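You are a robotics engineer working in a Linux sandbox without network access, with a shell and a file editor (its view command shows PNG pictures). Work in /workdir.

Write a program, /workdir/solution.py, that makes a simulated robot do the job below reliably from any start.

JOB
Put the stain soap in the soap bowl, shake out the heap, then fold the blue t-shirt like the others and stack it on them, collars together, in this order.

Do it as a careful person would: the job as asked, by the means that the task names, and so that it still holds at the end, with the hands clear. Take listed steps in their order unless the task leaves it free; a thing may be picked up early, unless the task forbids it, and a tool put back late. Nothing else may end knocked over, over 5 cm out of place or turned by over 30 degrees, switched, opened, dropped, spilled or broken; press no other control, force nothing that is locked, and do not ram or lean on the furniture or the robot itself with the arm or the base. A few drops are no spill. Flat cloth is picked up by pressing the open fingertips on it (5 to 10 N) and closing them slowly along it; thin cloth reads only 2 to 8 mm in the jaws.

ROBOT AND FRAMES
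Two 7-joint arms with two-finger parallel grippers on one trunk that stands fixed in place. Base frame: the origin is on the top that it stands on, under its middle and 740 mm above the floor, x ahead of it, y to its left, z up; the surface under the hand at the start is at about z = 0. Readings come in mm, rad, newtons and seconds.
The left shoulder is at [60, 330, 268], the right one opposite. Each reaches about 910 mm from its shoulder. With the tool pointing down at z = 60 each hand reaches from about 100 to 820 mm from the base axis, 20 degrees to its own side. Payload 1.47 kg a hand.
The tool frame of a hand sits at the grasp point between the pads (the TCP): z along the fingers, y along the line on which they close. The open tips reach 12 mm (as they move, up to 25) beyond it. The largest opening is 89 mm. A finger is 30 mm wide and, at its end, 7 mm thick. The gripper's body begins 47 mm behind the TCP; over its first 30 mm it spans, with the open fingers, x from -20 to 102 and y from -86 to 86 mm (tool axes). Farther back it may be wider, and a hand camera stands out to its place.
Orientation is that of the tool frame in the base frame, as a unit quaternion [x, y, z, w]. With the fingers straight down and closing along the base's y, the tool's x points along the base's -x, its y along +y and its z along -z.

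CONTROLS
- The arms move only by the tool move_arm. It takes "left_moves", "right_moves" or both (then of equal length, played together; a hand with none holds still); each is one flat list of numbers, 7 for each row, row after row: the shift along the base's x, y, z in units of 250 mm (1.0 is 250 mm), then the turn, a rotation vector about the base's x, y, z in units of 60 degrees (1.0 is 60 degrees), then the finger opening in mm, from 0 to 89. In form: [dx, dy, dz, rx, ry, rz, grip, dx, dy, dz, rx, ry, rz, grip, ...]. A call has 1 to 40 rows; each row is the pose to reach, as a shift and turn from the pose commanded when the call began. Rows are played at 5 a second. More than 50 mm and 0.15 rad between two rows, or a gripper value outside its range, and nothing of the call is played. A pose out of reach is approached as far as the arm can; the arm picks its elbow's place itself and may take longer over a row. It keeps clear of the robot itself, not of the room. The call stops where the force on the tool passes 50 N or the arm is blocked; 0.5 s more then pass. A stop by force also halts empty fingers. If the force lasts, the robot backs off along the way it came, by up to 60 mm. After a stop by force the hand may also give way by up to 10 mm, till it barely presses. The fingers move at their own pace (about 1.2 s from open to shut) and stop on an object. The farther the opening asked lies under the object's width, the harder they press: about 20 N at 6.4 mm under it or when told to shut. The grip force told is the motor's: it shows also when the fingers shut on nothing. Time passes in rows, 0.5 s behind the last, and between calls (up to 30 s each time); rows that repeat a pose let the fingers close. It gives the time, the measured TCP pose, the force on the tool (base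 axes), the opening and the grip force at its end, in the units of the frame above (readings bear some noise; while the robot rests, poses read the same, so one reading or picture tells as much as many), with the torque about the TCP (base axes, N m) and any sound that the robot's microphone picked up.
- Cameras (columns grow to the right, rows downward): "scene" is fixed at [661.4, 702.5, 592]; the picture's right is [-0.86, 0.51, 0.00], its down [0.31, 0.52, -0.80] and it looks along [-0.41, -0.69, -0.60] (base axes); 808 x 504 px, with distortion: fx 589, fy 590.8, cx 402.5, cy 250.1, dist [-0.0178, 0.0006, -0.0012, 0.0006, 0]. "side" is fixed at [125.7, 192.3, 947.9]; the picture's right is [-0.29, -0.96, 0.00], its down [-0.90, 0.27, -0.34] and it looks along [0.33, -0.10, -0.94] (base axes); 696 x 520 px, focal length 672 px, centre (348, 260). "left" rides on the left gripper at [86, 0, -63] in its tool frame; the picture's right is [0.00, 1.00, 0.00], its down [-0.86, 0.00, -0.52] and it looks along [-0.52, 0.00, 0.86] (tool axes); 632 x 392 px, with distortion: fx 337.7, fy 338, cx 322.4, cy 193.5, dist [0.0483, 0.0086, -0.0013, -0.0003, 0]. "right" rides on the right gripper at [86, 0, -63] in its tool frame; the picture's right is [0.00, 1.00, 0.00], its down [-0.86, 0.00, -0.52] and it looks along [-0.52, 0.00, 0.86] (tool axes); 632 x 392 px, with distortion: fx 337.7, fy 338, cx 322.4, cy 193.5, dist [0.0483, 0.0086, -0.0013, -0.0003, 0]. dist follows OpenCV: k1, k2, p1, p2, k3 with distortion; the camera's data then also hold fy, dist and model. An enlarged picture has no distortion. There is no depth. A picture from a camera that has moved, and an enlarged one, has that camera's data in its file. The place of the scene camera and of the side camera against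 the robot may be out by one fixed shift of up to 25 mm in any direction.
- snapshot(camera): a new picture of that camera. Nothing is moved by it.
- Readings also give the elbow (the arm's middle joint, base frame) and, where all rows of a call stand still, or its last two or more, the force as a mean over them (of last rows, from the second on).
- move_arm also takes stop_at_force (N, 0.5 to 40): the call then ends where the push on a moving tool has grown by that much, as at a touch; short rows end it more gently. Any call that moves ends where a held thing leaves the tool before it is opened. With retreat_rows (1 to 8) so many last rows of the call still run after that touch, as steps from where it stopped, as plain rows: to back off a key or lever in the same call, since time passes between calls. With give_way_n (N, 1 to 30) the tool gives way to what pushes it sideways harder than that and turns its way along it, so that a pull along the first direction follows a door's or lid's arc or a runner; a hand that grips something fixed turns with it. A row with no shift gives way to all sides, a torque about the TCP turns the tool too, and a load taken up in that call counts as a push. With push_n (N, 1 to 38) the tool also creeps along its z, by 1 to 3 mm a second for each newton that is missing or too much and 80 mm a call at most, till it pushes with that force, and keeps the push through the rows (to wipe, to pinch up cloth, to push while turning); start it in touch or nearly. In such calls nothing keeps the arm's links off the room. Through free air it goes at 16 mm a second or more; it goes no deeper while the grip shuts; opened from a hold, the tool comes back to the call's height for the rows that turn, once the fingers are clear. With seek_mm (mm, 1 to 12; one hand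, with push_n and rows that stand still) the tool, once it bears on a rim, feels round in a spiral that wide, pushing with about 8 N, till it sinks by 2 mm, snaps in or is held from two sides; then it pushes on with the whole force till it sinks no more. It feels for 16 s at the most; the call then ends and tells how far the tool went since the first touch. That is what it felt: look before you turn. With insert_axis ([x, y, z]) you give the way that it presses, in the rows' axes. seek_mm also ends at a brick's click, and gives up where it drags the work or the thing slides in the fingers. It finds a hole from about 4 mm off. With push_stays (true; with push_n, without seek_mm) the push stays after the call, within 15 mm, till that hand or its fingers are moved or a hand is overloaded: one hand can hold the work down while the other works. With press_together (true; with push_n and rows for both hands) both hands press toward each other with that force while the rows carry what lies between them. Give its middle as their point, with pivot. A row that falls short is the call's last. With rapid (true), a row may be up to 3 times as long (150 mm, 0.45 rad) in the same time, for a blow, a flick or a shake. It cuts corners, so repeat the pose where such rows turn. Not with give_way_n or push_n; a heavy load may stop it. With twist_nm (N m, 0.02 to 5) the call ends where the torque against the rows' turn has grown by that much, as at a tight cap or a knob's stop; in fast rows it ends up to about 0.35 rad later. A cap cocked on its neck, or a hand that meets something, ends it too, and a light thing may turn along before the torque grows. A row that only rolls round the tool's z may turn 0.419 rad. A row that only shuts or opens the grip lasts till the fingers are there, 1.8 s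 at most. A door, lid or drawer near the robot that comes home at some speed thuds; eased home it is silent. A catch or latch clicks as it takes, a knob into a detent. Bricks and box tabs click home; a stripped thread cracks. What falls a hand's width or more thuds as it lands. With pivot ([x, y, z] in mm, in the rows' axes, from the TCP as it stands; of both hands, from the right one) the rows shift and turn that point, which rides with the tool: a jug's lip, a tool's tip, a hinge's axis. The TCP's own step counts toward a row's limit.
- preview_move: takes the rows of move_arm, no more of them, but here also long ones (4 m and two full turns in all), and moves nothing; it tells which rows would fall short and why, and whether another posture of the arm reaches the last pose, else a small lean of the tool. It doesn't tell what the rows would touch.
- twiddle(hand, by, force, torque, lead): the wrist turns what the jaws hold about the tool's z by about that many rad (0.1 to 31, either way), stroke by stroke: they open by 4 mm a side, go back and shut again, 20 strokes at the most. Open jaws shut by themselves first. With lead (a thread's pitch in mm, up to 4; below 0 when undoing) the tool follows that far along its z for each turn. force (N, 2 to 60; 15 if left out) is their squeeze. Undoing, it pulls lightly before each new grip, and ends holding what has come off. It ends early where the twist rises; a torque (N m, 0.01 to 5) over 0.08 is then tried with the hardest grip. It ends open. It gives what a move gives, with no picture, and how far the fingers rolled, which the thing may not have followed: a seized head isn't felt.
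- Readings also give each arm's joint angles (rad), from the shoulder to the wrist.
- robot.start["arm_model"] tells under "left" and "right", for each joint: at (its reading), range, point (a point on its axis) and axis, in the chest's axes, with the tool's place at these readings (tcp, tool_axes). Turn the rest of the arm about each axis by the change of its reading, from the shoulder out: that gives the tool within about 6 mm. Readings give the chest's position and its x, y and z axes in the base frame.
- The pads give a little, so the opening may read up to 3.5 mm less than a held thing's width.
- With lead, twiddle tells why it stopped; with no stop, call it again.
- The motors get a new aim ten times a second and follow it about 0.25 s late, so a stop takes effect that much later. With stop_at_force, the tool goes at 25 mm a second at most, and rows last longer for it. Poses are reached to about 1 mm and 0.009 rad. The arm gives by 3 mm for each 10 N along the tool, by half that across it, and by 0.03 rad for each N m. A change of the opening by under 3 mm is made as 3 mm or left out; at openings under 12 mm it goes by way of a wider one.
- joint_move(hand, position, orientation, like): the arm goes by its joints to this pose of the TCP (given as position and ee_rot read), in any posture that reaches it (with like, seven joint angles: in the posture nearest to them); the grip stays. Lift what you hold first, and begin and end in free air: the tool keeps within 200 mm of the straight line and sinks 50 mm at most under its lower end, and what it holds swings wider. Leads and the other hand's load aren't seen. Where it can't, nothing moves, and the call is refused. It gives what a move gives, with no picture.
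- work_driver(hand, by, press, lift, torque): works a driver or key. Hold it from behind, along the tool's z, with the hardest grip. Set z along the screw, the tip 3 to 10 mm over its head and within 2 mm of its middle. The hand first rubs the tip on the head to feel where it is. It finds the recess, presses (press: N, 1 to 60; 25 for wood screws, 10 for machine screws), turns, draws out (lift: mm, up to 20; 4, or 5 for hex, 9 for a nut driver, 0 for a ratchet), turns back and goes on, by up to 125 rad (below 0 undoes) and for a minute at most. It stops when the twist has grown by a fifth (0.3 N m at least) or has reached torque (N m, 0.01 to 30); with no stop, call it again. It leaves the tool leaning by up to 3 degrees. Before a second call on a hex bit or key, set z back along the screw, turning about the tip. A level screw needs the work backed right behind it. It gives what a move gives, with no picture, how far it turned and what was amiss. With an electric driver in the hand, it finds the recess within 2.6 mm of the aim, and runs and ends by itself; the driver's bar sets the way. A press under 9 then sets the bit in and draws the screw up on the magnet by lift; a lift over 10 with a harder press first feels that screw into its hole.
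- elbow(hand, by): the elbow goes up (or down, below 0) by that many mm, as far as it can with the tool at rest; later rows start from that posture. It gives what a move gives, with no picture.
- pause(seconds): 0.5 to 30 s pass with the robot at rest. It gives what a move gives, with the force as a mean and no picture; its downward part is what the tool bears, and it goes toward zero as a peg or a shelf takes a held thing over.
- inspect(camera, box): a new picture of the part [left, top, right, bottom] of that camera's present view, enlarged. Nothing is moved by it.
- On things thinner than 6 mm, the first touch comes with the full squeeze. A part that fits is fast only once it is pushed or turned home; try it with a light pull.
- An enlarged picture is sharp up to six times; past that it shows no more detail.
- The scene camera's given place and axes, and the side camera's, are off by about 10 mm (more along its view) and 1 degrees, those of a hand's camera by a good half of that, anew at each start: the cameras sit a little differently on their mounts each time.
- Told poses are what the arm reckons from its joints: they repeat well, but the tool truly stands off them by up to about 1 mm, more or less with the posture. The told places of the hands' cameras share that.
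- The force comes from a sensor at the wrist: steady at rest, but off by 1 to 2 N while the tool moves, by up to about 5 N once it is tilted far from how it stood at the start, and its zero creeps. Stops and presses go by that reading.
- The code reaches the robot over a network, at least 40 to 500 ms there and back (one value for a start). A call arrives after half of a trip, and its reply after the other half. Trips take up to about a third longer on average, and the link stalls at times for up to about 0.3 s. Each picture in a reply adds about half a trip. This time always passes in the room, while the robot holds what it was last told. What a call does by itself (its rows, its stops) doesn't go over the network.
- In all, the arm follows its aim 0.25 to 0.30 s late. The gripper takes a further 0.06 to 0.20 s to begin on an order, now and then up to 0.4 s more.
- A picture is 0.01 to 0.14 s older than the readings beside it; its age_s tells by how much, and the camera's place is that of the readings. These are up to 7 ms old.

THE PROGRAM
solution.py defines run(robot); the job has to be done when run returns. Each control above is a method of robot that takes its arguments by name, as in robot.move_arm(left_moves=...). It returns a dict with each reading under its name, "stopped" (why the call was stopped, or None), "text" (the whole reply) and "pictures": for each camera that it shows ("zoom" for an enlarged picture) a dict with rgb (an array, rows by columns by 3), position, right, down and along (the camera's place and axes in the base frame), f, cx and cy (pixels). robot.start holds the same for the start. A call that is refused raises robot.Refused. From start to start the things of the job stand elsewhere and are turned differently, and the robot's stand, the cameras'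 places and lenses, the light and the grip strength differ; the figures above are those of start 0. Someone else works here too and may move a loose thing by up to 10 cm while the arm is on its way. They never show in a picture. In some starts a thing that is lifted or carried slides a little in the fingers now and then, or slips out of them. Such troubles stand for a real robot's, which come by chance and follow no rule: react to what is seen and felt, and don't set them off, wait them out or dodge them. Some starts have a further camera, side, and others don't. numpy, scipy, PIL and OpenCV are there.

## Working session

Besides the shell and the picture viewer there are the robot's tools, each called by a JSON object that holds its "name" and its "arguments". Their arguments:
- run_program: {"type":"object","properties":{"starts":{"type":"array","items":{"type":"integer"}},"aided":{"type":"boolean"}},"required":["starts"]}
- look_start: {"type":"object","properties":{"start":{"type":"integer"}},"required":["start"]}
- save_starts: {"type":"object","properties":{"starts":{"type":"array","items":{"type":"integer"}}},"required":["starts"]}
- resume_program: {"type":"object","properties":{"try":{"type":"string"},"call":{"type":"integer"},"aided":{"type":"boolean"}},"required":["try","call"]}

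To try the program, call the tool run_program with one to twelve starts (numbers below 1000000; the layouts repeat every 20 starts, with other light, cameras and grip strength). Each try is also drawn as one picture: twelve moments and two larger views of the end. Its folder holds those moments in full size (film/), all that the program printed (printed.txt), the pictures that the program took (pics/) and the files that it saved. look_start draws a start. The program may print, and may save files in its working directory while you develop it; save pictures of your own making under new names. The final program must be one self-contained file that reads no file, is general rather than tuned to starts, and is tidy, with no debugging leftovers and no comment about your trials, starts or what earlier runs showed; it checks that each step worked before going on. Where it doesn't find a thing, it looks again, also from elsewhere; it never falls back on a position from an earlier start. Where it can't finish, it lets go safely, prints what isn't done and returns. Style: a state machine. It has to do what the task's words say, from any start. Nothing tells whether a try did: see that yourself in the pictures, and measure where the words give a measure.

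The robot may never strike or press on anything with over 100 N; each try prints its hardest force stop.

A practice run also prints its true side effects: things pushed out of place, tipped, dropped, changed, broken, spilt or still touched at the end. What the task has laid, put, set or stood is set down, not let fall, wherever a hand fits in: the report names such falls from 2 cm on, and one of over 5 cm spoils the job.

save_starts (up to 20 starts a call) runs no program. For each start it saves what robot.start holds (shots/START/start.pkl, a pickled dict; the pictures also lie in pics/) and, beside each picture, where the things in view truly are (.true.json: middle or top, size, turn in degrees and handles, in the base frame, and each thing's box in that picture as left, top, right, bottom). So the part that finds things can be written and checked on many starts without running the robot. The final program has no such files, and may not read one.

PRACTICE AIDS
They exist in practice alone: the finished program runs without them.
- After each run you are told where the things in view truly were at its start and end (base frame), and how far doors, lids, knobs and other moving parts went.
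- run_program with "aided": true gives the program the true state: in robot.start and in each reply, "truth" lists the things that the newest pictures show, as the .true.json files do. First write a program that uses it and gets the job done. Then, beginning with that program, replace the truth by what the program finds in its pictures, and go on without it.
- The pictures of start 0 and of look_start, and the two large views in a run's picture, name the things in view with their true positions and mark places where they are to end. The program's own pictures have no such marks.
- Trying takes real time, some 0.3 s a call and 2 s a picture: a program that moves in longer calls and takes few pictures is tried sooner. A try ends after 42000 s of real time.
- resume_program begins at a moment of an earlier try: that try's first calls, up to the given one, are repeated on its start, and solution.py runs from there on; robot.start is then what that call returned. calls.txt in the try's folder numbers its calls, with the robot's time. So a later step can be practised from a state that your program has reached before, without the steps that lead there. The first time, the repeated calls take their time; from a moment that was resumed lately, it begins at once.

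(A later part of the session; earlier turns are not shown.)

```bash
cd /workdir && ls && ls src dev tools && md5sum solution.py && wc -l src/*.py
```

```text
__pycache__
dev
keep
pics
runs
shots
solution.py
src
src_011
src_013
src_015
src_017
src_018
src_019
src_020
src_021
src_022
start0
tools
view
dev:
c_cloth_old.py
cal008.json
cal1.py
carries.py
cends.py
chroma.py
cpk.py
cseq.py
drift.py
e1.py
e2.py
e3.py
edit.py
ends.py
fills.py
flatq.py
flats.py
heaps.py
heaps1.py
heights.py
held.py
hems.py
kin.py
lib.py
lib0.py
lib1.py
mos.py
necks.py
outs.py
packs.py
pats.py
seq.py
sheet_looks.py
stacks.py
strips.py
t1.py
t2.py
t_all.sh
t_body2.py
t_body3.py
t_carry.py
t_carry12.py
t_checks.py
t_chk.py
t_fake.py
t_fetch.py
t_first.py
t_gap.py
t_heap.py
t_lays.py
t_lines.py
t_mask.py
t_masks.py
t_pats.py
t_pk.py
t_plan.py
t_red.py
t_shake.py
t_sol.py
t_spot.py
t_spots.py
t_st.py
t_st2.py
t_survey.py
t_sz.py
t_tilt.py
t_trav.py
t_turn.py
t_turn2.py
t_turn3.py
taper.py
tops.py
w_data.py
w_fit.py
w_tab.py
xs.py

src:
a_motion.py
b_sight.py
c_cloth.py
d_hands.py
dev_log.py
dev_resume.py
e4.py
e5.py
e_job.py
v009.py
v011.py
v015.py
v016.py
v018.py
v019.py
v020.py
v021.py
vdry.py
x1.py
x2.py
x3.py

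tools:
build.sh
fake.py
fake2.py
fake3.py
geo.py
mont.py
pic.py
stages.py
xbuild.sh
zoomlook.py
c96ca691fe1b482d4aa96b4e4dbe0621  solution.py
   381 src/a_motion.py
   299 src/b_sight.py
   123 src/c_cloth.py
   266 src/d_hands.py
    81 src/dev_log.py
    22 src/dev_resume.py
   187 src/e4.py
    11 src/e5.py
   468 src/e_job.py
     5 src/v009.py
    15 src/v011.py
     7 src/v015.py
     9 src/v016.py
     7 src/v018.py
    41 src/v019.py
    21 src/v020.py
    24 src/v021.py
    13 src/vdry.py
     7 src/x1.py
     8 src/x2.py
    21 src/x3.py
  2016 total
```

```bash
cd /workdir && cat src/e_job.py
```

```text
# Half outlines, from the hands' end on, of the room needed by the flat shirt and by the shirt laid down by its sleeves.
FLAT = [(-30, 160), (0, 178), (250, 178), (280, 212), (365, 268), (450, 170), (490, 60)]
SHAKEN = [(-45, 225), (100, 215), (370, 185)]
HALF_WIDTH = 91.0                                   # of the shirt with its sides folded in
HEM_SPAN = 314.0                                    # between the hands that hold the hem taut
SPREAD = 50000                                      # the least area of a shirt that is no longer a heap
UNREADABLE = (ValueError, IndexError, cv2.error)    # what a picture with nothing to measure in it raises


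class Job:
    """The state machine. A state either looks and decides, or acts; it returns the next state, or None at the end."""
    MAX_STEPS, MAX_LIFTS, MAX_FOLDINGS = 130, 16, 3

    def __init__(self, robot):
        self.rig = Rig(robot)
        self.eyes, self.hands = Eyes(self.rig), Hands(self.rig)
        self.soap = self.bowl = self.pile = self.cloth = self.shirt_at = None
        self.spot = self.rough_spot = None          # where the shirt is to be folded, and where shaken out
        self.frame = self.shape = None              # the hem's place and heading; the box of the folded shirt
        self.soap_done = self.hem_used = self.stacked = False
        self.count = collections.Counter()

    def run(self):
        state = self.survey
        after_trouble = {self.shake_out: self.size_up, self.turn_round: self.size_up, self.lay_flat: self.size_up,
                         self.fetch: self.size_up, self.fold_side: self.check_sides, self.fold_half: self.check_sides,
                         self.stack: self.check_packet, self.pat: self.check_stack}
        for _ in range(self.MAX_STEPS):
            try:
                state = state()
            except (Trouble, *UNREADABLE) as trouble:
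                print('Trouble in %s: %s' % (state.__name__, trouble))
                self.let_go()
                again = state in (self.size_up, self.check_sides, self.check_packet, self.check_stack) and self.attempt(state, 2)
                state = state if again else after_trouble.get(state, self.survey)
            if state is None:
                break
        self.let_go()
        for done, what in ((self.soap_done, 'the soap is not in its bowl'), (self.stacked, 'the blue shirt is not neatly on the pile')):
            if not done:
                print('Not done:', what)

    def attempt(self, name, limit):
        self.count[name] += 1
        return self.count[name] <= limit

    def let_go(self):
        """Sets down whatever the hands hold, a shirt that hangs from one hand on the free table, and takes them clear."""
        rig = self.rig
        holding = [h for h in HANDS if rig.grip[h] < 14 and rig.opening(h) > rig.grip[h] + .8]
        upright = lambda hand: tool(heading(rig.pose[hand][1].apply([1, 0, 0])))

        def bring_back():
            if len(holding) == 1 and self.rough_spot and rig.pose[holding[0]][0][2] > 110:
                (hand,), self.shirt_at = holding, self.rough_spot.point(200, 0)
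                rig.rest([OTHER[hand]])
                rig.move({hand: [(at(self.rough_spot.point(260, 0), rig.pose[hand][0][2]), rig.pose[hand][1]),
                                 (at(self.rough_spot.point(100, 0), 100), upright(hand))]})

        def lower():
            if holding and max(rig.pose[h][0][2] for h in holding) > 110:
                rig.move({h: [(at(rig.pose[h][0], 110), upright(h))] for h in holding})
            if holding and min(rig.pose[h][0][2] for h in holding) > 25:
                rig.move({h: [touching(rig.pose[h][0], 6, rig.pose[h][1])] for h in holding}, stop_at_force=4)

        def open_up():
            for hand in holding:
                rig.set_grip([hand], min(rig.opening(hand) + 16, 89))

        def rise():
            low = [h for h in HANDS if rig.pose[h][0][2] < 110]
            if low:
                rig.shift(low, np.array([0, 0, 120.0]))

        for step in (bring_back, lower, open_up, rise, rig.rest):
            try:
                step()
            except Trouble as trouble:
                print('Trouble in letting go:', trouble)

    def survey(self):
        """Finds all the things from a round of views."""
        if not self.attempt('survey', 5):
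            return None
        views, table = self.eyes.look_round(25 * (self.count['survey'] - 1)), self.eyes.table
        patch = Patch(table.centre, (table.length / 2, table.width / 2), 2.5, table.angle)
        blue = patch.blobs(sum(view.colours(patch, 20)['blue'].astype(int) for view in views) > 1, 8000)
        self.pile = find_pile(views, patch, table) or self.pile
        if not self.soap_done:
            self.bowl, self.soap = find_bowl(views, patch, table), find_soap(views, patch, table)
        if self.bowl is None or not self.soap or not self.pile or not blue:
            return self.survey
        self.shirt_at = patch.xy[blue[0]].mean(0)
        self.soap_done = norm(self.soap.centre - self.bowl) < 35 or self.soap_done
        return self.choose_spots if self.soap_done else self.put_soap

    def plan_soap(self):
        soap, bowl, heap = self.soap, self.bowl, self.shirt_at
        across = unit(heading(bowl - soap.centre) + 90)
        vias = [(soap.centre + bowl) / 2 + k * across for k in (0, 80, -80, 160, -160)]
        via = min(vias, key=lambda p: max(220 - norm(p - heap), 0) + max(230 - p[0], 0) + max(self.eyes.table.outside(p) + 120, 0))
        passing = np.r_[np.linspace(soap.centre, via, 6)[1:], np.linspace(via, bowl, 6)]
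        z = 110 if norm(passing - heap).min() > 170 else 185

        def options(hand, _):
            found = []
            for flip, (lean, cost), turn in itertools.product((0, 180), LEANS, (0, 45, -45, 90, -90, 135, -135)):
                first, middle, last = (tool(soap.angle + flip + k * turn, lean) for k in (0, .5, 1))
                grasp, inside = touching(soap.centre, 4, first), touching(bowl, 9, last)
                found.append(Option([backed(grasp, 185), grasp, (at(soap.centre, z), first), (at(via, z), middle),
                                     backed(inside, 155), inside], cost + abs(turn) / 90))
            return found

        return self.rig.assign([soap], options)

    def put_soap(self):
        if not self.attempt('soap', 10):
            return None
        rig, plan = self.rig, self.plan_soap()
        (hand, option), = plan.options.items()
        _, (_, turn), lift, via, _, (_, last) = option.path
        rig.approach(plan, 72)
        for close in (False, True):
            seen = find_soap([self.eyes.shoot(hand)], Patch(self.soap.centre, 180, 1.5), self.eyes.table)
            if not seen or norm(seen.centre - self.soap.centre) > 12 or abs(wrap(seen.angle - self.soap.angle, 180)) > 14:
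                rig.move({hand: [lift]})
                return self.check_soap
            if not close:
                self.soap = seen
                rig.move({hand: [backed(touching(seen.centre, 4, turn), 46)]}, step=40)
        grasp = touching(self.soap.centre, 4, turn)
        rig.move({hand: [grasp]}, stop_at_force=8)
        if rig.pose[hand][0][2] < grasp[0][2] + 10:
            rig.set_grip([hand], 10)
        try:
            if 18 < rig.opening(hand) < 55:
                rig.move({hand: [lift, via]})
                self.lower_soap(hand, last)
        except Trouble as trouble:
            print('Trouble in carrying the soap:', trouble)
        self.let_go()
        return self.check_soap

    def lower_soap(self, hand, turn):
        """Finds the bowl under the hand and sets the soap down in it; after an early touch it looks once more."""
        rig = self.rig
        for last_try in (False, True):
            rig.move({hand: [backed(touching(self.bowl, 9, turn), 155)]})
            bowl = find_bowl([self.eyes.shoot(hand)], Patch(self.bowl, 200, 2.0), self.eyes.table)
            self.bowl = self.bowl if bowl is None else bowl
            inside = touching(self.bowl, 9, turn)
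            rig.move({hand: [backed(inside, 40)]})
            rig.move({hand: [inside]}, stop_at_force=4)
            if last_try or rig.pose[hand][0][2] < inside[0][2] + 20:
                rig.set_grip([hand], min(rig.opening(hand) + 13, 89))
                return rig.move({hand: [backed(inside, 130)]})

    def check_soap(self):
        for place in (self.bowl, self.soap.centre):
            view, patch = self.eyes.above(place, 520), Patch(place, 400, 2.0)
            bowl, soap = find_bowl([view], patch, self.eyes.table), find_soap([view], patch, self.eyes.table)
            self.bowl = self.bowl if bowl is None else bowl
            if soap:
                self.soap, self.soap_done = soap, norm(soap.centre - self.bowl) < 35
                return self.choose_spots if self.soap_done else self.put_soap
        return self.survey

    def look(self, z=4.0, height=690.0):
        """Looks at the shirt from above, again from another place if it isn't seen whole; notes where the bowl is now."""
        angle = self.frame.angle if self.frame else 0.0
        for turn in (0, 45, -45):
            view = self.eyes.above(self.shirt_at, height, angle + turn)
            self.cloth = Cloth(view, self.eyes.table, z)
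            off, self.shirt_at = norm(self.cloth.centre - self.shirt_at), self.cloth.centre
            if self.cloth.whole and off < 150:
                break
            height = 690.0
        bowl = find_bowl([view], Patch(self.bowl, 220, 2.0), self.eyes.table)
        self.bowl = self.bowl if bowl is None else bowl
        return self.cloth

    def hazard(self, points):
        """The price of cloth at these points: off the table, or near the bowl, the pile or the robot's feet."""
        over = lambda x: np.maximum(x, 0).max(-1) ** 2 / 40
        return (over(self.eyes.table.outside(points) + 5) + 2 * over(BOWL_RADIUS + 40 - norm(points - self.bowl))
                + over(25 - self.pile.outside(points)) + over(130 - norm(points))
                + sum(over(160 - norm(points - arm.base)) for arm in self.rig.arms.values()))

    def flap_jobs(self, frame, side, hem, sleeve, half=(HALF_WIDTH, HALF_WIDTH)):
        """The pinches that take the hem's corner and the sleeve over a line along the body."""
        out, jobs = side * frame.axes[1], []
        for point, beside, style, line in ((hem, -frame.axes[0], FLAP_HEM, half[0]), (sleeve, None, FLAP_SLEEVE, half[1])):
            pinch = self.hands.clear_of(style.pinch(point, out, beside))
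            jobs.append((pinch, pinch[0] - (2 * ((pinch[0] - frame.centre) @ out - line) - style.loss) * out, style))
        return jobs

    @staticmethod
    def half_jobs(frame, length, shoulders, shift=0.0):
        """The pinches that take both shoulders over to the hem, and by `shift` to the left."""
        jobs = []
        for side, shoulder in zip((1, -1), shoulders):
            pinch = HALF.pinch(shoulder, frame.axes[0], side * frame.axes[1])
            along, across = frame.local(pinch[0])
            jobs.append((pinch, frame.point(length - along + HALF.loss, across + shift), HALF))
        return jobs

    def plan_hem_lay(self, body, turn_over, spot, cloth=None):
        """Takes the hem's corners, with the hands swapped if the shirt is to be turned over."""
        pinches = []
        for side in (1, -1):
            corner = body.point(0, side * body.width / 2)
            if cloth:
                missing = (cloth.corner(body, 0, side * body.width / 2) - corner) @ body.axes.T * [1, -side]
                corner = corner + np.clip(missing - 2, 0, 20) * [1, -side] @ body.axes
            pinches.append(self.hands.clear_of(HEM_LAY.pinch(corner, -body.axes[0], side * body.axes[1])))
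        return self.hands.plan_lay(pinches[::-1] if turn_over else pinches, spot, HEM_LAY, min(norm(pinches[0][0] - pinches[1][0]), HEM_SPAN))

    def best_place(self, half, angles, rehearse):
        """Where to lay the shirt: clear of everything, at an angle of low price, and with the steps from there in reach."""
        half = np.array(half, float)
        corners = np.r_[half, half[::-1] * [1, -1], half[:1]]
        outline = np.concatenate([np.linspace(a, b, 5) for a, b in zip(corners, corners[1:])])
        outline = np.r_[outline, outline[::2] * [1, .6], outline[::2] * [1, .2]]
        places = np.stack(np.meshgrid(np.arange(150, 620, 10.0), np.arange(-340, 340, 10.0)), -1).reshape(-1, 2)
        found = []
        for angle, price in angles.items():
            points = places[:, None] + outline @ [unit(angle), unit(angle + 90)]
            cost = self.hazard(points) + price + (norm(points.mean(1) - [420, 0]) / 90) ** 2
            for _ in range(3):
                best = cost.argmin()
                found.append((cost[best], Box(places[best], angle, 0, HEM)))
                cost[norm(places - places[best]) < 45] = np.inf
        place, least = None, np.inf
        for cost, candidate in sorted(found, key=lambda f: f[0])[:24]:
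            if cost + 10 < least:
                cost += rehearse(candidate, least - cost)
                place, least = (candidate, cost) if cost < least or not place else (place, least)
        return place

    def rehearse_folding(self, spot, budget):
        """What it would cost to lay and fold the shirt with its hem at the spot, as far as the budget goes."""
        hands, cost = self.hands, 0.0
        plans = [lambda: hands.plan_packet_pinch(spot, self.pile)]
        plans += [lambda: hands.plan_fold(self.half_jobs(spot, 480, [spot.point(455, side * HALF_WIDTH) for side in (1, -1)]))]
        plans += [lambda side=side: hands.plan_fold(self.flap_jobs(spot, side, spot.point(0, side * 176), spot.point(365, side * 255)))
                  for side in (1, -1)]
        plans += [lambda: self.plan_hem_lay(Box(spot.point(330, 0), spot.angle + 180, 0, HEM), True, spot)]
        for plan in plans:
            cost += plan().cost if cost < budget else 0
        return cost

    def rehearse_hem_lay(self, place, length, face_up):
        """What it would cost to lay the shirt by its hem, once that length of it has been laid at the place by the other end."""
        return self.plan_hem_lay(Box(place.point(length, 0), place.angle + 180, 0, HEM), face_up, self.spot).cost

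    def rehearse_shaking(self, place, _):
        pinches = [(place.point(200, side * 100), place.angle) for side in (1, -1)]
        return self.hands.plan_lay(pinches, place, HEAP).cost + self.rehearse_hem_lay(place, 340, True)

    def choose_spots(self):
        self.rig.obstacles = [(lambda xy: norm(xy - self.bowl) - BOWL_RADIUS, BOWL_HEIGHT), (lambda xy: self.pile.outside(xy), PILE_HEIGHT)]
        angles = range(-40, 101, 10)
        self.spot = self.best_place(FLAT, {a: (wrap(a - self.pile.angle) / 21) ** 2 for a in angles}, self.rehearse_folding)
        self.rough_spot = self.best_place(SHAKEN, {a: (a / 20) ** 2 for a in angles}, self.rehearse_shaking)
        return self.size_up

    def size_up(self):
        """Looks at how the shirt lies and picks the step that suits it."""
        cloth = self.look(height=690.0 if self.frame else 450.0)
        if self.pile.outside(cloth.centre) < 0:
            return self.check_stack
        body = cloth.body()
        if body and not body.face_up and abs(wrap(body.angle - self.spot.angle)) < 35:
            neck, edges, slack = cloth.neck(body), cloth.edges(body, (60, 140, 220)), 6 * self.count['rough lay']
            if norm(neck - body.centre) > 482 - 2 * slack and (edges[1] + edges[-1]).min() > 340 - slack:
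                self.frame = Box(body.centre, heading(neck - body.centre), norm(neck - body.centre), body.width)
                self.count['folding'] += 1
                for name in ('flap', 'half', 'carry', 'pat', 'rough lay'):
                    self.count[name] = 0
                return self.fold_side
            self.count['rough lay'] = min(self.count['rough lay'] + 1, 3)
        return self.open_out

    def open_out(self):
        """Has the shirt lifted: by its hem if that shows, but not twice running, since that rolls the hem up."""
        if not self.attempt('lift', self.MAX_LIFTS):
            return None
        if not self.cloth.body():
            return self.shake_out
        return self.turn_round if self.hem_used else self.lay_flat

    def shake_out(self):
        """Lifts the shirt by two of its ends, or by the nearest points to them that are in reach; now and then by others.

        A shirt that is spread from the last shake is taken crosswise to the way it hung, and by its hem if that shows."""
        cloth, pairs, plans = self.cloth, [], []
        self.count['shake'] += 1
        spread = self.frame is self.rough_spot and len(cloth.points) > SPREAD
        tips = cloth.tips(self.rough_spot if spread else None)
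        for pair in tips[:3]:
            if spread and cloth.like_hem(*pair):
                plan = self.plan_shake(pair, self.spot, SHOULDER, HEM_SPAN)
                if plan.cost < FEASIBLE:
                    return self.lay(plan, self.spot)
        for a, b in tips[self.count['shake'] % 4 == 0:][:3]:
            near = [(tip, point) for tip, other in ((a, b), (b, a)) for point in cloth.beside(other, tip)[:4]]
            pairs += [(a, b)] + sorted(near, key=lambda pair: min(norm(pair[1] - a), norm(pair[1] - b)))
        for rank, pair in enumerate(pairs):
            if cheapest(plans).cost > 12 + 5 * rank:
                plans.append(self.plan_shake(pair, self.rough_spot, HEAP))
        return self.lay(cheapest(plans), self.rough_spot) if cheapest(plans).cost < 2 * FEASIBLE else self.fetch

    def plan_shake(self, tips, place, style, span=None):
        pinches = [self.cloth.pinch(tip) for tip in tips]
        return cheapest(self.hands.plan_lay(order, place, style, span) for order in (pinches, pinches[::-1]))

    def fetch(self):
        """Brings the shirt to the middle with one hand, from the pile or from where two hands don't reach it."""
        inner = self.cloth.points[self.cloth.depth(self.cloth.points) > min(25, self.cloth.field.max() - 3)]
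        on_pile = self.pile.outside(inner) < -35
        inner = inner[on_pile if on_pile.any() else self.pile.outside(inner) > min(CLEAR, self.pile.outside(inner).max() - 3)]
        point = inner[norm(inner - self.rough_spot.point(150, 0)).argmin()]
        plan = self.hands.plan_fetch(point, PILE_HEIGHT * on_pile.any(), self.rough_spot)
        if plan.cost > 2 * FEASIBLE or not self.attempt('fetch', 5):
            return None
        self.frame, self.shirt_at = self.rough_spot, self.rough_spot.point(250, 0)
        self.hands.carry_out(plan)
        return self.survey if on_pile.any() else self.size_up

    def turn_round(self):
        """Lifts the shirt by the end opposite its hem and lays it so that the hands can take the hem without crossing."""
        body = self.cloth.body()
        pinches = [SHOULDER.pinch(self.cloth.end(body, side * 140, 1), body.axes[0]) for side in (1, -1)]
        length = max(body.local(point)[0] for point, _ in pinches)

        def cost_and_plan(place, budget=np.inf):
            found = [(np.inf, cheapest([]))]
            for order, face_up in ((pinches, not body.face_up), (pinches[::-1], body.face_up)):
                after = self.rehearse_hem_lay(place, length, face_up)
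                if after < min(budget, 2 * FEASIBLE):
                    plan = self.hands.plan_lay(order, place, SHOULDER, 280, min((length + 60) / 490, 1))
                    found.append((plan.cost + after, plan))
            return min(found, key=lambda pair: pair[0])

        room = [(-45, 225), (100, 225), (length / 2 + 65, 205), (length + 30, 185), (length + 30, 60)]
        place = self.best_place(room, {a: 0 for a in range(-105, 106, 15)}, lambda place, budget: cost_and_plan(place, budget)[0])
        plan = cost_and_plan(place)[1]
        return self.lay(plan, place) if plan.cost < 2 * FEASIBLE else self.shake_out

    def lay_flat(self):
        """Lays the shirt face down by its hem."""
        body = self.cloth.body()
        plan = self.plan_hem_lay(body, body.face_up, self.spot, self.cloth)
        return self.lay(plan, self.spot) if plan.cost < 1.5 * FEASIBLE else self.turn_round

    def lay(self, plan, place):
        self.frame, self.shirt_at, self.hem_used = place, place.point(220, 0), place is self.spot
        self.hands.lay(plan, place)
        return self.size_up

    def sides_out(self):
        """The cloth's reach to each side along the body, and for each side whether its hem and its sleeve are still out."""
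        edges = self.cloth.edges(self.frame, np.linspace(25, self.frame.length - 60, 12))
        return edges, {side: (edges[side][0] > HALF_WIDTH + 38, edges[side][7:].max() > HALF_WIDTH + 48) for side in (1, -1)}

    def fold_side(self):
        """Folds in a side that is still out, with both hands at once where they can.

        The fold line follows the shirt's drift, and evens out the other side's width."""
        frame, (edges, out) = self.frame, self.sides_out()
        side = 1 if any(out[1]) else -1
        drift = np.clip(side * frame.local(self.cloth.neck(frame))[1], -16, 16)
        lacking = np.zeros(2) if any(out[-side]) else HALF_WIDTH - edges[-side][[1, -2]] - drift
        jobs = self.flap_jobs(frame, side, frame.point(0, side * edges[side][0]), self.cloth.sleeve(frame, side),
                              HALF_WIDTH + drift + np.clip(lacking / 2, -8, 8))
        jobs = [job for job, needed in zip(jobs, out[side]) if needed]
        plan = self.hands.plan_fold(jobs)
        if plan.cost > 1.5 * FEASIBLE:
            plan = self.hands.plan_fold(jobs[-1:])
        if plan.cost > 1.5 * FEASIBLE:
            return self.open_out
        self.shirt_at = frame.point(frame.length / 2, 0)
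        self.hands.carry_out(plan)
        return self.check_sides

    def excess(self, frame, lengths, widths, beyond):
        """Puts a box round the cloth; tells by how much it misses these sizes, or cloth sticks out farther than `beyond`."""
        box = self.shape = square_up(self.cloth.patch, self.cloth.mask, frame.angle)
        return max(lengths[0] - box.length, box.length - lengths[1], widths[0] - box.width, box.width - widths[1],
                   box.outside(self.cloth.outline).max() - beyond)

    def last_folding(self):
        return self.count['folding'] >= self.MAX_FOLDINGS or self.count['lift'] > self.MAX_LIFTS - 3

    def good_enough(self, excess):
        """Whether to go on with a fold; when the tries run out, a nearly right one has to do."""
        return excess < 15 * self.last_folding()

    def check_sides(self):
        cloth, frame = self.look(6), self.frame
        if norm(cloth.neck(frame) - frame.point(frame.length, 0)) > 35:
            return self.size_up
        if np.any(list(self.sides_out()[1].values())):
            return self.fold_side if self.attempt('flap', 4) else self.open_out
        neat = self.good_enough(self.excess(frame, (450, 510), (158, 222), 22))
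        return self.fold_half if neat and self.attempt('half', 3) else self.open_out

    def fold_half(self):
        """Folds the collar end onto the hem, drawing the collar toward the middle."""
        cloth, strip = self.cloth, self.shape
        frame = Box(strip.point(-strip.length / 2, 0), strip.angle, 0, strip.width)
        length, drift = frame.local(cloth.neck(frame))
        shoulders = [cloth.corner(frame, length - 25, side * strip.width / 2) for side in (1, -1)]
        plan = self.hands.plan_fold(self.half_jobs(frame, length, shoulders, np.clip(-.55 * drift, -7, 7)))
        if plan.cost > 1.5 * FEASIBLE:
            return self.open_out
        self.hands.carry_out(plan)
        self.shirt_at = frame.point(length / 4, 0)
        return self.check_packet

    def packet_excess(self, frame, filled):
        """How far the cloth is from a packet of the pile's size that fills this share of its box, with half of the print
        in the middle of its far end."""
        excess, box = self.excess(frame, (216, 262), (184, 230), 15), self.shape
        along, across = box.local(self.cloth.patch.xy[self.cloth.motif]).T
        lacking = filled - (box.outside(self.cloth.points) < 0).sum() / (box.length * box.width)
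        return max(excess, 1000 * lacking, 15 - along.min(), abs(across.mean()) - 22) if len(along) > 2500 else np.inf

    def check_packet(self):
        """Looks once more at the pile, and then at the folded shirt."""
        view = self.eyes.above(self.pile.centre, 520)
        self.pile = find_pile([view], Patch(self.pile.centre, 300, 2.0), self.eyes.table) or self.pile
        if self.pile.outside(self.look(14, 520).centre) < 0:
            return self.check_stack
        neat = self.good_enough(self.packet_excess(self.frame, .948))
        return self.stack if neat and self.attempt('carry', 3) else self.size_up

    def stack(self):
        packet = self.shape
        plan = self.hands.plan_carry(packet, {side: self.cloth.end(packet, side * HOLD, -1) for side in (1, -1)}, self.pile)
        if plan.cost > 4 * FEASIBLE:
            return None
        self.hands.carry_out(plan, pause=6, least=ALL_LAYERS if self.count['carry'] == 1 else ANY_CLOTH)
        self.frame, self.shirt_at = self.pile, self.pile.centre
        return self.check_stack

    def check_stack(self):
        """Measures the shirt against the pile, before and after patting; takes it off for another folding if it doesn't fit."""
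        cloth, pile = self.look(PILE_HEIGHT + 14, 520), self.pile
        excess = self.packet_excess(pile, .935)
        off = abs(pile.local(self.shape.corners()) - pile.local(pile.corners())).max()
        excess = max(excess, off - 24, self.shape.outside(cloth.red).max(initial=0) - 25)
        self.stacked = excess < 0
        if excess < 8 and self.attempt('pat', 1):
            return self.pat
        return None if self.stacked or self.last_folding() else self.fetch

    def pat(self):
        plan = self.hands.plan_pats(self.shape)
        if plan.cost < 2 * FEASIBLE:
            self.hands.pat(plan)
        return self.check_stack


def run(robot):
    Job(robot).run()
```

```bash
cd /workdir && cat src/c_cloth.py; cat dev/t_first.py; cat tools/build.sh
```

```text
class Cloth:
    """The blue shirt as one view shows it: its silhouette, outline and print, and what shows of the red shirt beside it."""

    def __init__(self, view, table, z=4.0):
        wide = Patch(view.position, (520, 640), 4.0)
        blobs = wide.blobs(wide.morph(view.colours(wide, z)['blue'], cv2.MORPH_OPEN, 4), 1500)
        points = [wide.xy[b] for b in blobs if table.outside(wide.xy[b].mean(0)) < 0]
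        if not points:
            raise Trouble('the blue shirt is not in view')
        low, high = np.concatenate(points).min(0), np.concatenate(points).max(0)
        self.patch = patch = Patch((low + high) / 2, (high - low) / 2 + 50, 1.0)
        colours = view.colours(patch, z)
        blue = np.any(patch.blobs(cv2.GaussianBlur(colours['blue'].astype(np.float32), (0, 0), 1.5) > .5, 800), 0)
        inside, near = patch.depth(patch.hull(blue)), patch.depth(blue)
        self.motif = np.zeros(patch.shape, bool)
        for mark in patch.blobs(colours['white'], 60):
            self.motif |= mark & (inside > -3) & ((inside[mark] > 2).mean() > .6 and near[mark].max() > -7)
        joined = patch.morph(blue | self.motif, cv2.MORPH_CLOSE, 4) & patch.morph(self.motif, cv2.MORPH_DILATE, 8)
        self.mask = ndimage.binary_fill_holes(patch.blobs(blue | joined, 0)[0])
        self.motif &= self.mask
        self.shaded_motif = (inside > 0) & patch.morph(colours['warm'] & ~colours['green'], cv2.MORPH_DILATE, 3)
        self.whole = not (patch.morph(~colours['seen'], cv2.MORPH_DILATE, 4) & self.mask).any()
        self.field = patch.depth(self.mask)
        self.outline, self.points = patch.outline(self.mask), patch.xy[self.mask]
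        self.centre = self.points.mean(0)
        self.hull = cv2.approxPolyDP(cv2.convexHull(self.outline.astype(np.float32)), 4, True)[:, 0].astype(float)
        self.red = patch.xy[patch.morph(colours['red'], cv2.MORPH_OPEN, 4) & (table.outside(patch.xy) < -20)]

    def depth(self, xy):
        return self.patch.read(self.field, xy)

    def pinch(self, tip):
        """The point and closing heading that take a tip of the outline with the least cloth under the open fingers."""
        point = tip - 4 * unit(heading(tip - self.points[norm(self.points - tip) < 30].mean(0)))
        fingers = np.array([(side * 26, across) for side in (1, -1) for across in (-12, 0, 12)])
        under = lambda angle: (np.maximum(self.depth(point + fingers @ [unit(angle), unit(angle + 90)]) + 5, 0) ** 2).sum()
        return point, min(range(0, 180, 5), key=under)

    def tips(self, frame=None):
        """Pairs of points that stick out of the shirt's bulk, as cuffs and corners do; the likeliest pair first.

        With a frame, the pairs that lie along it are preferred."""
        patch, tips = self.patch, []
        beyond = -patch.depth(patch.depth(ndimage.binary_fill_holes(self.mask | self.shaded_motif)) > 24) - 24
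        for tip in patch.blobs(self.mask & (beyond > 3), 8)[:7]:
            points = patch.xy[tip & (beyond > beyond[tip].max() - 2)]
            tips.append((points.mean(0), patch.area(tip)))
        apart = lambda step: abs(frame.axes @ step) @ [1, -.25] if frame else norm(step)
        ends = max(itertools.combinations(self.hull, 2), key=lambda pair: apart(pair[0] - pair[1]))
        tips += [(end, 25) for end in ends if all(norm(end - tip) > 40 for tip, _ in tips)]
        worth = lambda a, b: np.clip(apart(a[0] - b[0]), 20, 450) ** 1.2 * np.sqrt(min(a[1], 150) * min(b[1], 150))
        return [(a[0], b[0]) for a, b in sorted(itertools.combinations(tips, 2), key=lambda pair: -worth(*pair))]

    def like_hem(self, a, b):
        """Whether a straight edge of the hem's length runs between two tips."""
        return HEM - 70 < norm(a - b) < HEM + 25 and abs(self.depth(np.linspace(a, b, 12))).max() < 20

    def beside(self, tip, other):
        """Points of the outline near a tip, by falling distance from the other tip."""
        found = [tip]
        for point in self.outline[np.argsort(-norm(self.outline - other))]:
            if norm(point - tip) < 150 and norm(point - other) > 160 and norm(np.array(found) - point).min() > 35:
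                found.append(point)
        return found[1:]

    def farthest(self, direction, among):
        """The outline's farthest point in a direction, among some of its points."""
        points = self.outline[among] if np.any(among) else self.outline
        reach = points @ direction
        return points[reach > reach.max() - 2].mean(0)

    def body(self):
        """The hem with both side seams, as a Box centred on the hem and heading for the collar; or None."""
        hem = [(0, y) for y in np.linspace(-.8, .8, 11)]
        marks = np.array(hem + [(x, side) for side in (1, -1) for x in np.linspace(40, 180, 8)])

        def misfit(x):
            depth = self.depth(x[:2] + (marks * [1, x[3] / 2]) @ [unit(x[2]), unit(x[2] + 90)])
            return np.r_[np.where(marks[:, 0] > 110, np.minimum(depth, 6), depth), (x[3] - HEM) / 8]

        guesses = []
        for a, b in itertools.permutations(self.hull, 2):
            angle = heading(a - b) - 90
            if 270 < norm(a - b) < 390 and (self.centre - a) @ unit(angle) > 80:
                guesses.append(np.r_[(a + b) / 2, angle, HEM])
        fits = [least_squares(misfit, x, loss='soft_l1', f_scale=4, x_scale=[4, 4, 1, 4], max_nfev=30).x
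                for x in sorted(guesses, key=lambda x: abs(misfit(x)).mean())[:4]]
        for x in sorted(fits, key=lambda x: abs(misfit(x)).mean())[:1]:
            body = Box(x[:2], x[2], 0, x[3])
            body.misfit = abs(misfit(x)).mean()
            along, across = body.local(self.patch.xy[self.motif]).T
            body.face_up = (along < 270).sum() > 300
            if body.misfit < 4.5 and abs(x[3] - HEM) < 35 and ((along < 150) | (abs(across) > 100)).sum() < 400:
                return body
        return None

    def corner(self, frame, along, across, reach=70):
        """The outline's corner near the frame's point (along, across), with `along` 0 at the hem."""
        outward = np.array([-1 if along < 100 else 1, np.sign(across)]) @ frame.axes / np.sqrt(2)
        return self.farthest(outward, norm(self.outline - frame.point(along, across)) < reach)

    def end(self, frame, across, way):
        """Where the cloth ends on a line along the frame, ahead (way 1) or behind (way -1)."""
        among = abs(frame.local(self.outline)[:, 1] - across) < 10
        return frame.point(frame.local(self.farthest(way * frame.axes[0], among))[0], across)

    def neck(self, frame):
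        """The middle between the collar's two points."""
        local = frame.local(self.outline)
        return np.mean([self.farthest(frame.axes[0], abs(local[:, 1] - 60 * side) < 35) for side in (1, -1)], 0)

    def sleeve(self, frame, side):
        """The sleeve's tip, or the middle of its crease if it is tucked under."""
        along, across = frame.local(self.outline).T
        return self.farthest(np.array([.3, side]) @ frame.axes, (along > 290) & ((along < 395) | (abs(across) > TUCKED)))

    def edges(self, frame, stations):
        """How far the cloth reaches to the left and to the right of the frame's axis at each station."""
        local = frame.local(self.points)
        rows = [local[abs(local[:, 0] - x) < 6, 1] for x in stations]
        return {side: np.array([(side * row).max(initial=0) + 1 for row in rows]) for side in (1, -1)}
exec(open('/workdir/dev/lib.py').read())
O=dict(globals()); exec(open('/workdir/src_022/c_cloth.py').read(),O); part=int(sys.argv[1]); n=0
for i,d in enumerate(sorted(glob.glob('/workdir/runs/01[89]_*')+glob.glob('/workdir/runs/02[0-3]_*'))):
    if i%2!=part: continue
    if os.path.exists(d+'/events.pkl'): T=Try(d); table=T.table; v=T.view(T.looks[0]['n'])
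    else:
        R=Run(d,slice(2,12)); table=R.table
        v=next(v for v in map(R.view,handpics(d)[12:]) if abs(v.position[2]-450)<8 or abs(v.position[2]-380)<8)
    a,b=O['Cloth'](v,table).tips(),Cloth(v,table).tips(); n+=1
    same=lambda p,q:min(max(norm(p[0]-q[0]),norm(p[1]-q[1])),max(norm(p[0]-q[1]),norm(p[1]-q[0])))
    if same(a[0],b[0])>2: print(d[-12:],'first differs',r0(a[0]),r0(b[0]))
    else: print('%d'%norm(b[0][0]-b[0][1]),end=' ')
print('\n',n,'checked')
#!/bin/sh
# build.sh [variant]: joins the sources; with a variant, the development layer too
cd /workdir/src; cat a_motion.py b_sight.py c_cloth.py d_hands.py e_job.py > ../solution.py
[ -n "$1" ] && cat dev_log.py $1.py >> ../solution.py
wc -l ../solution.py
```

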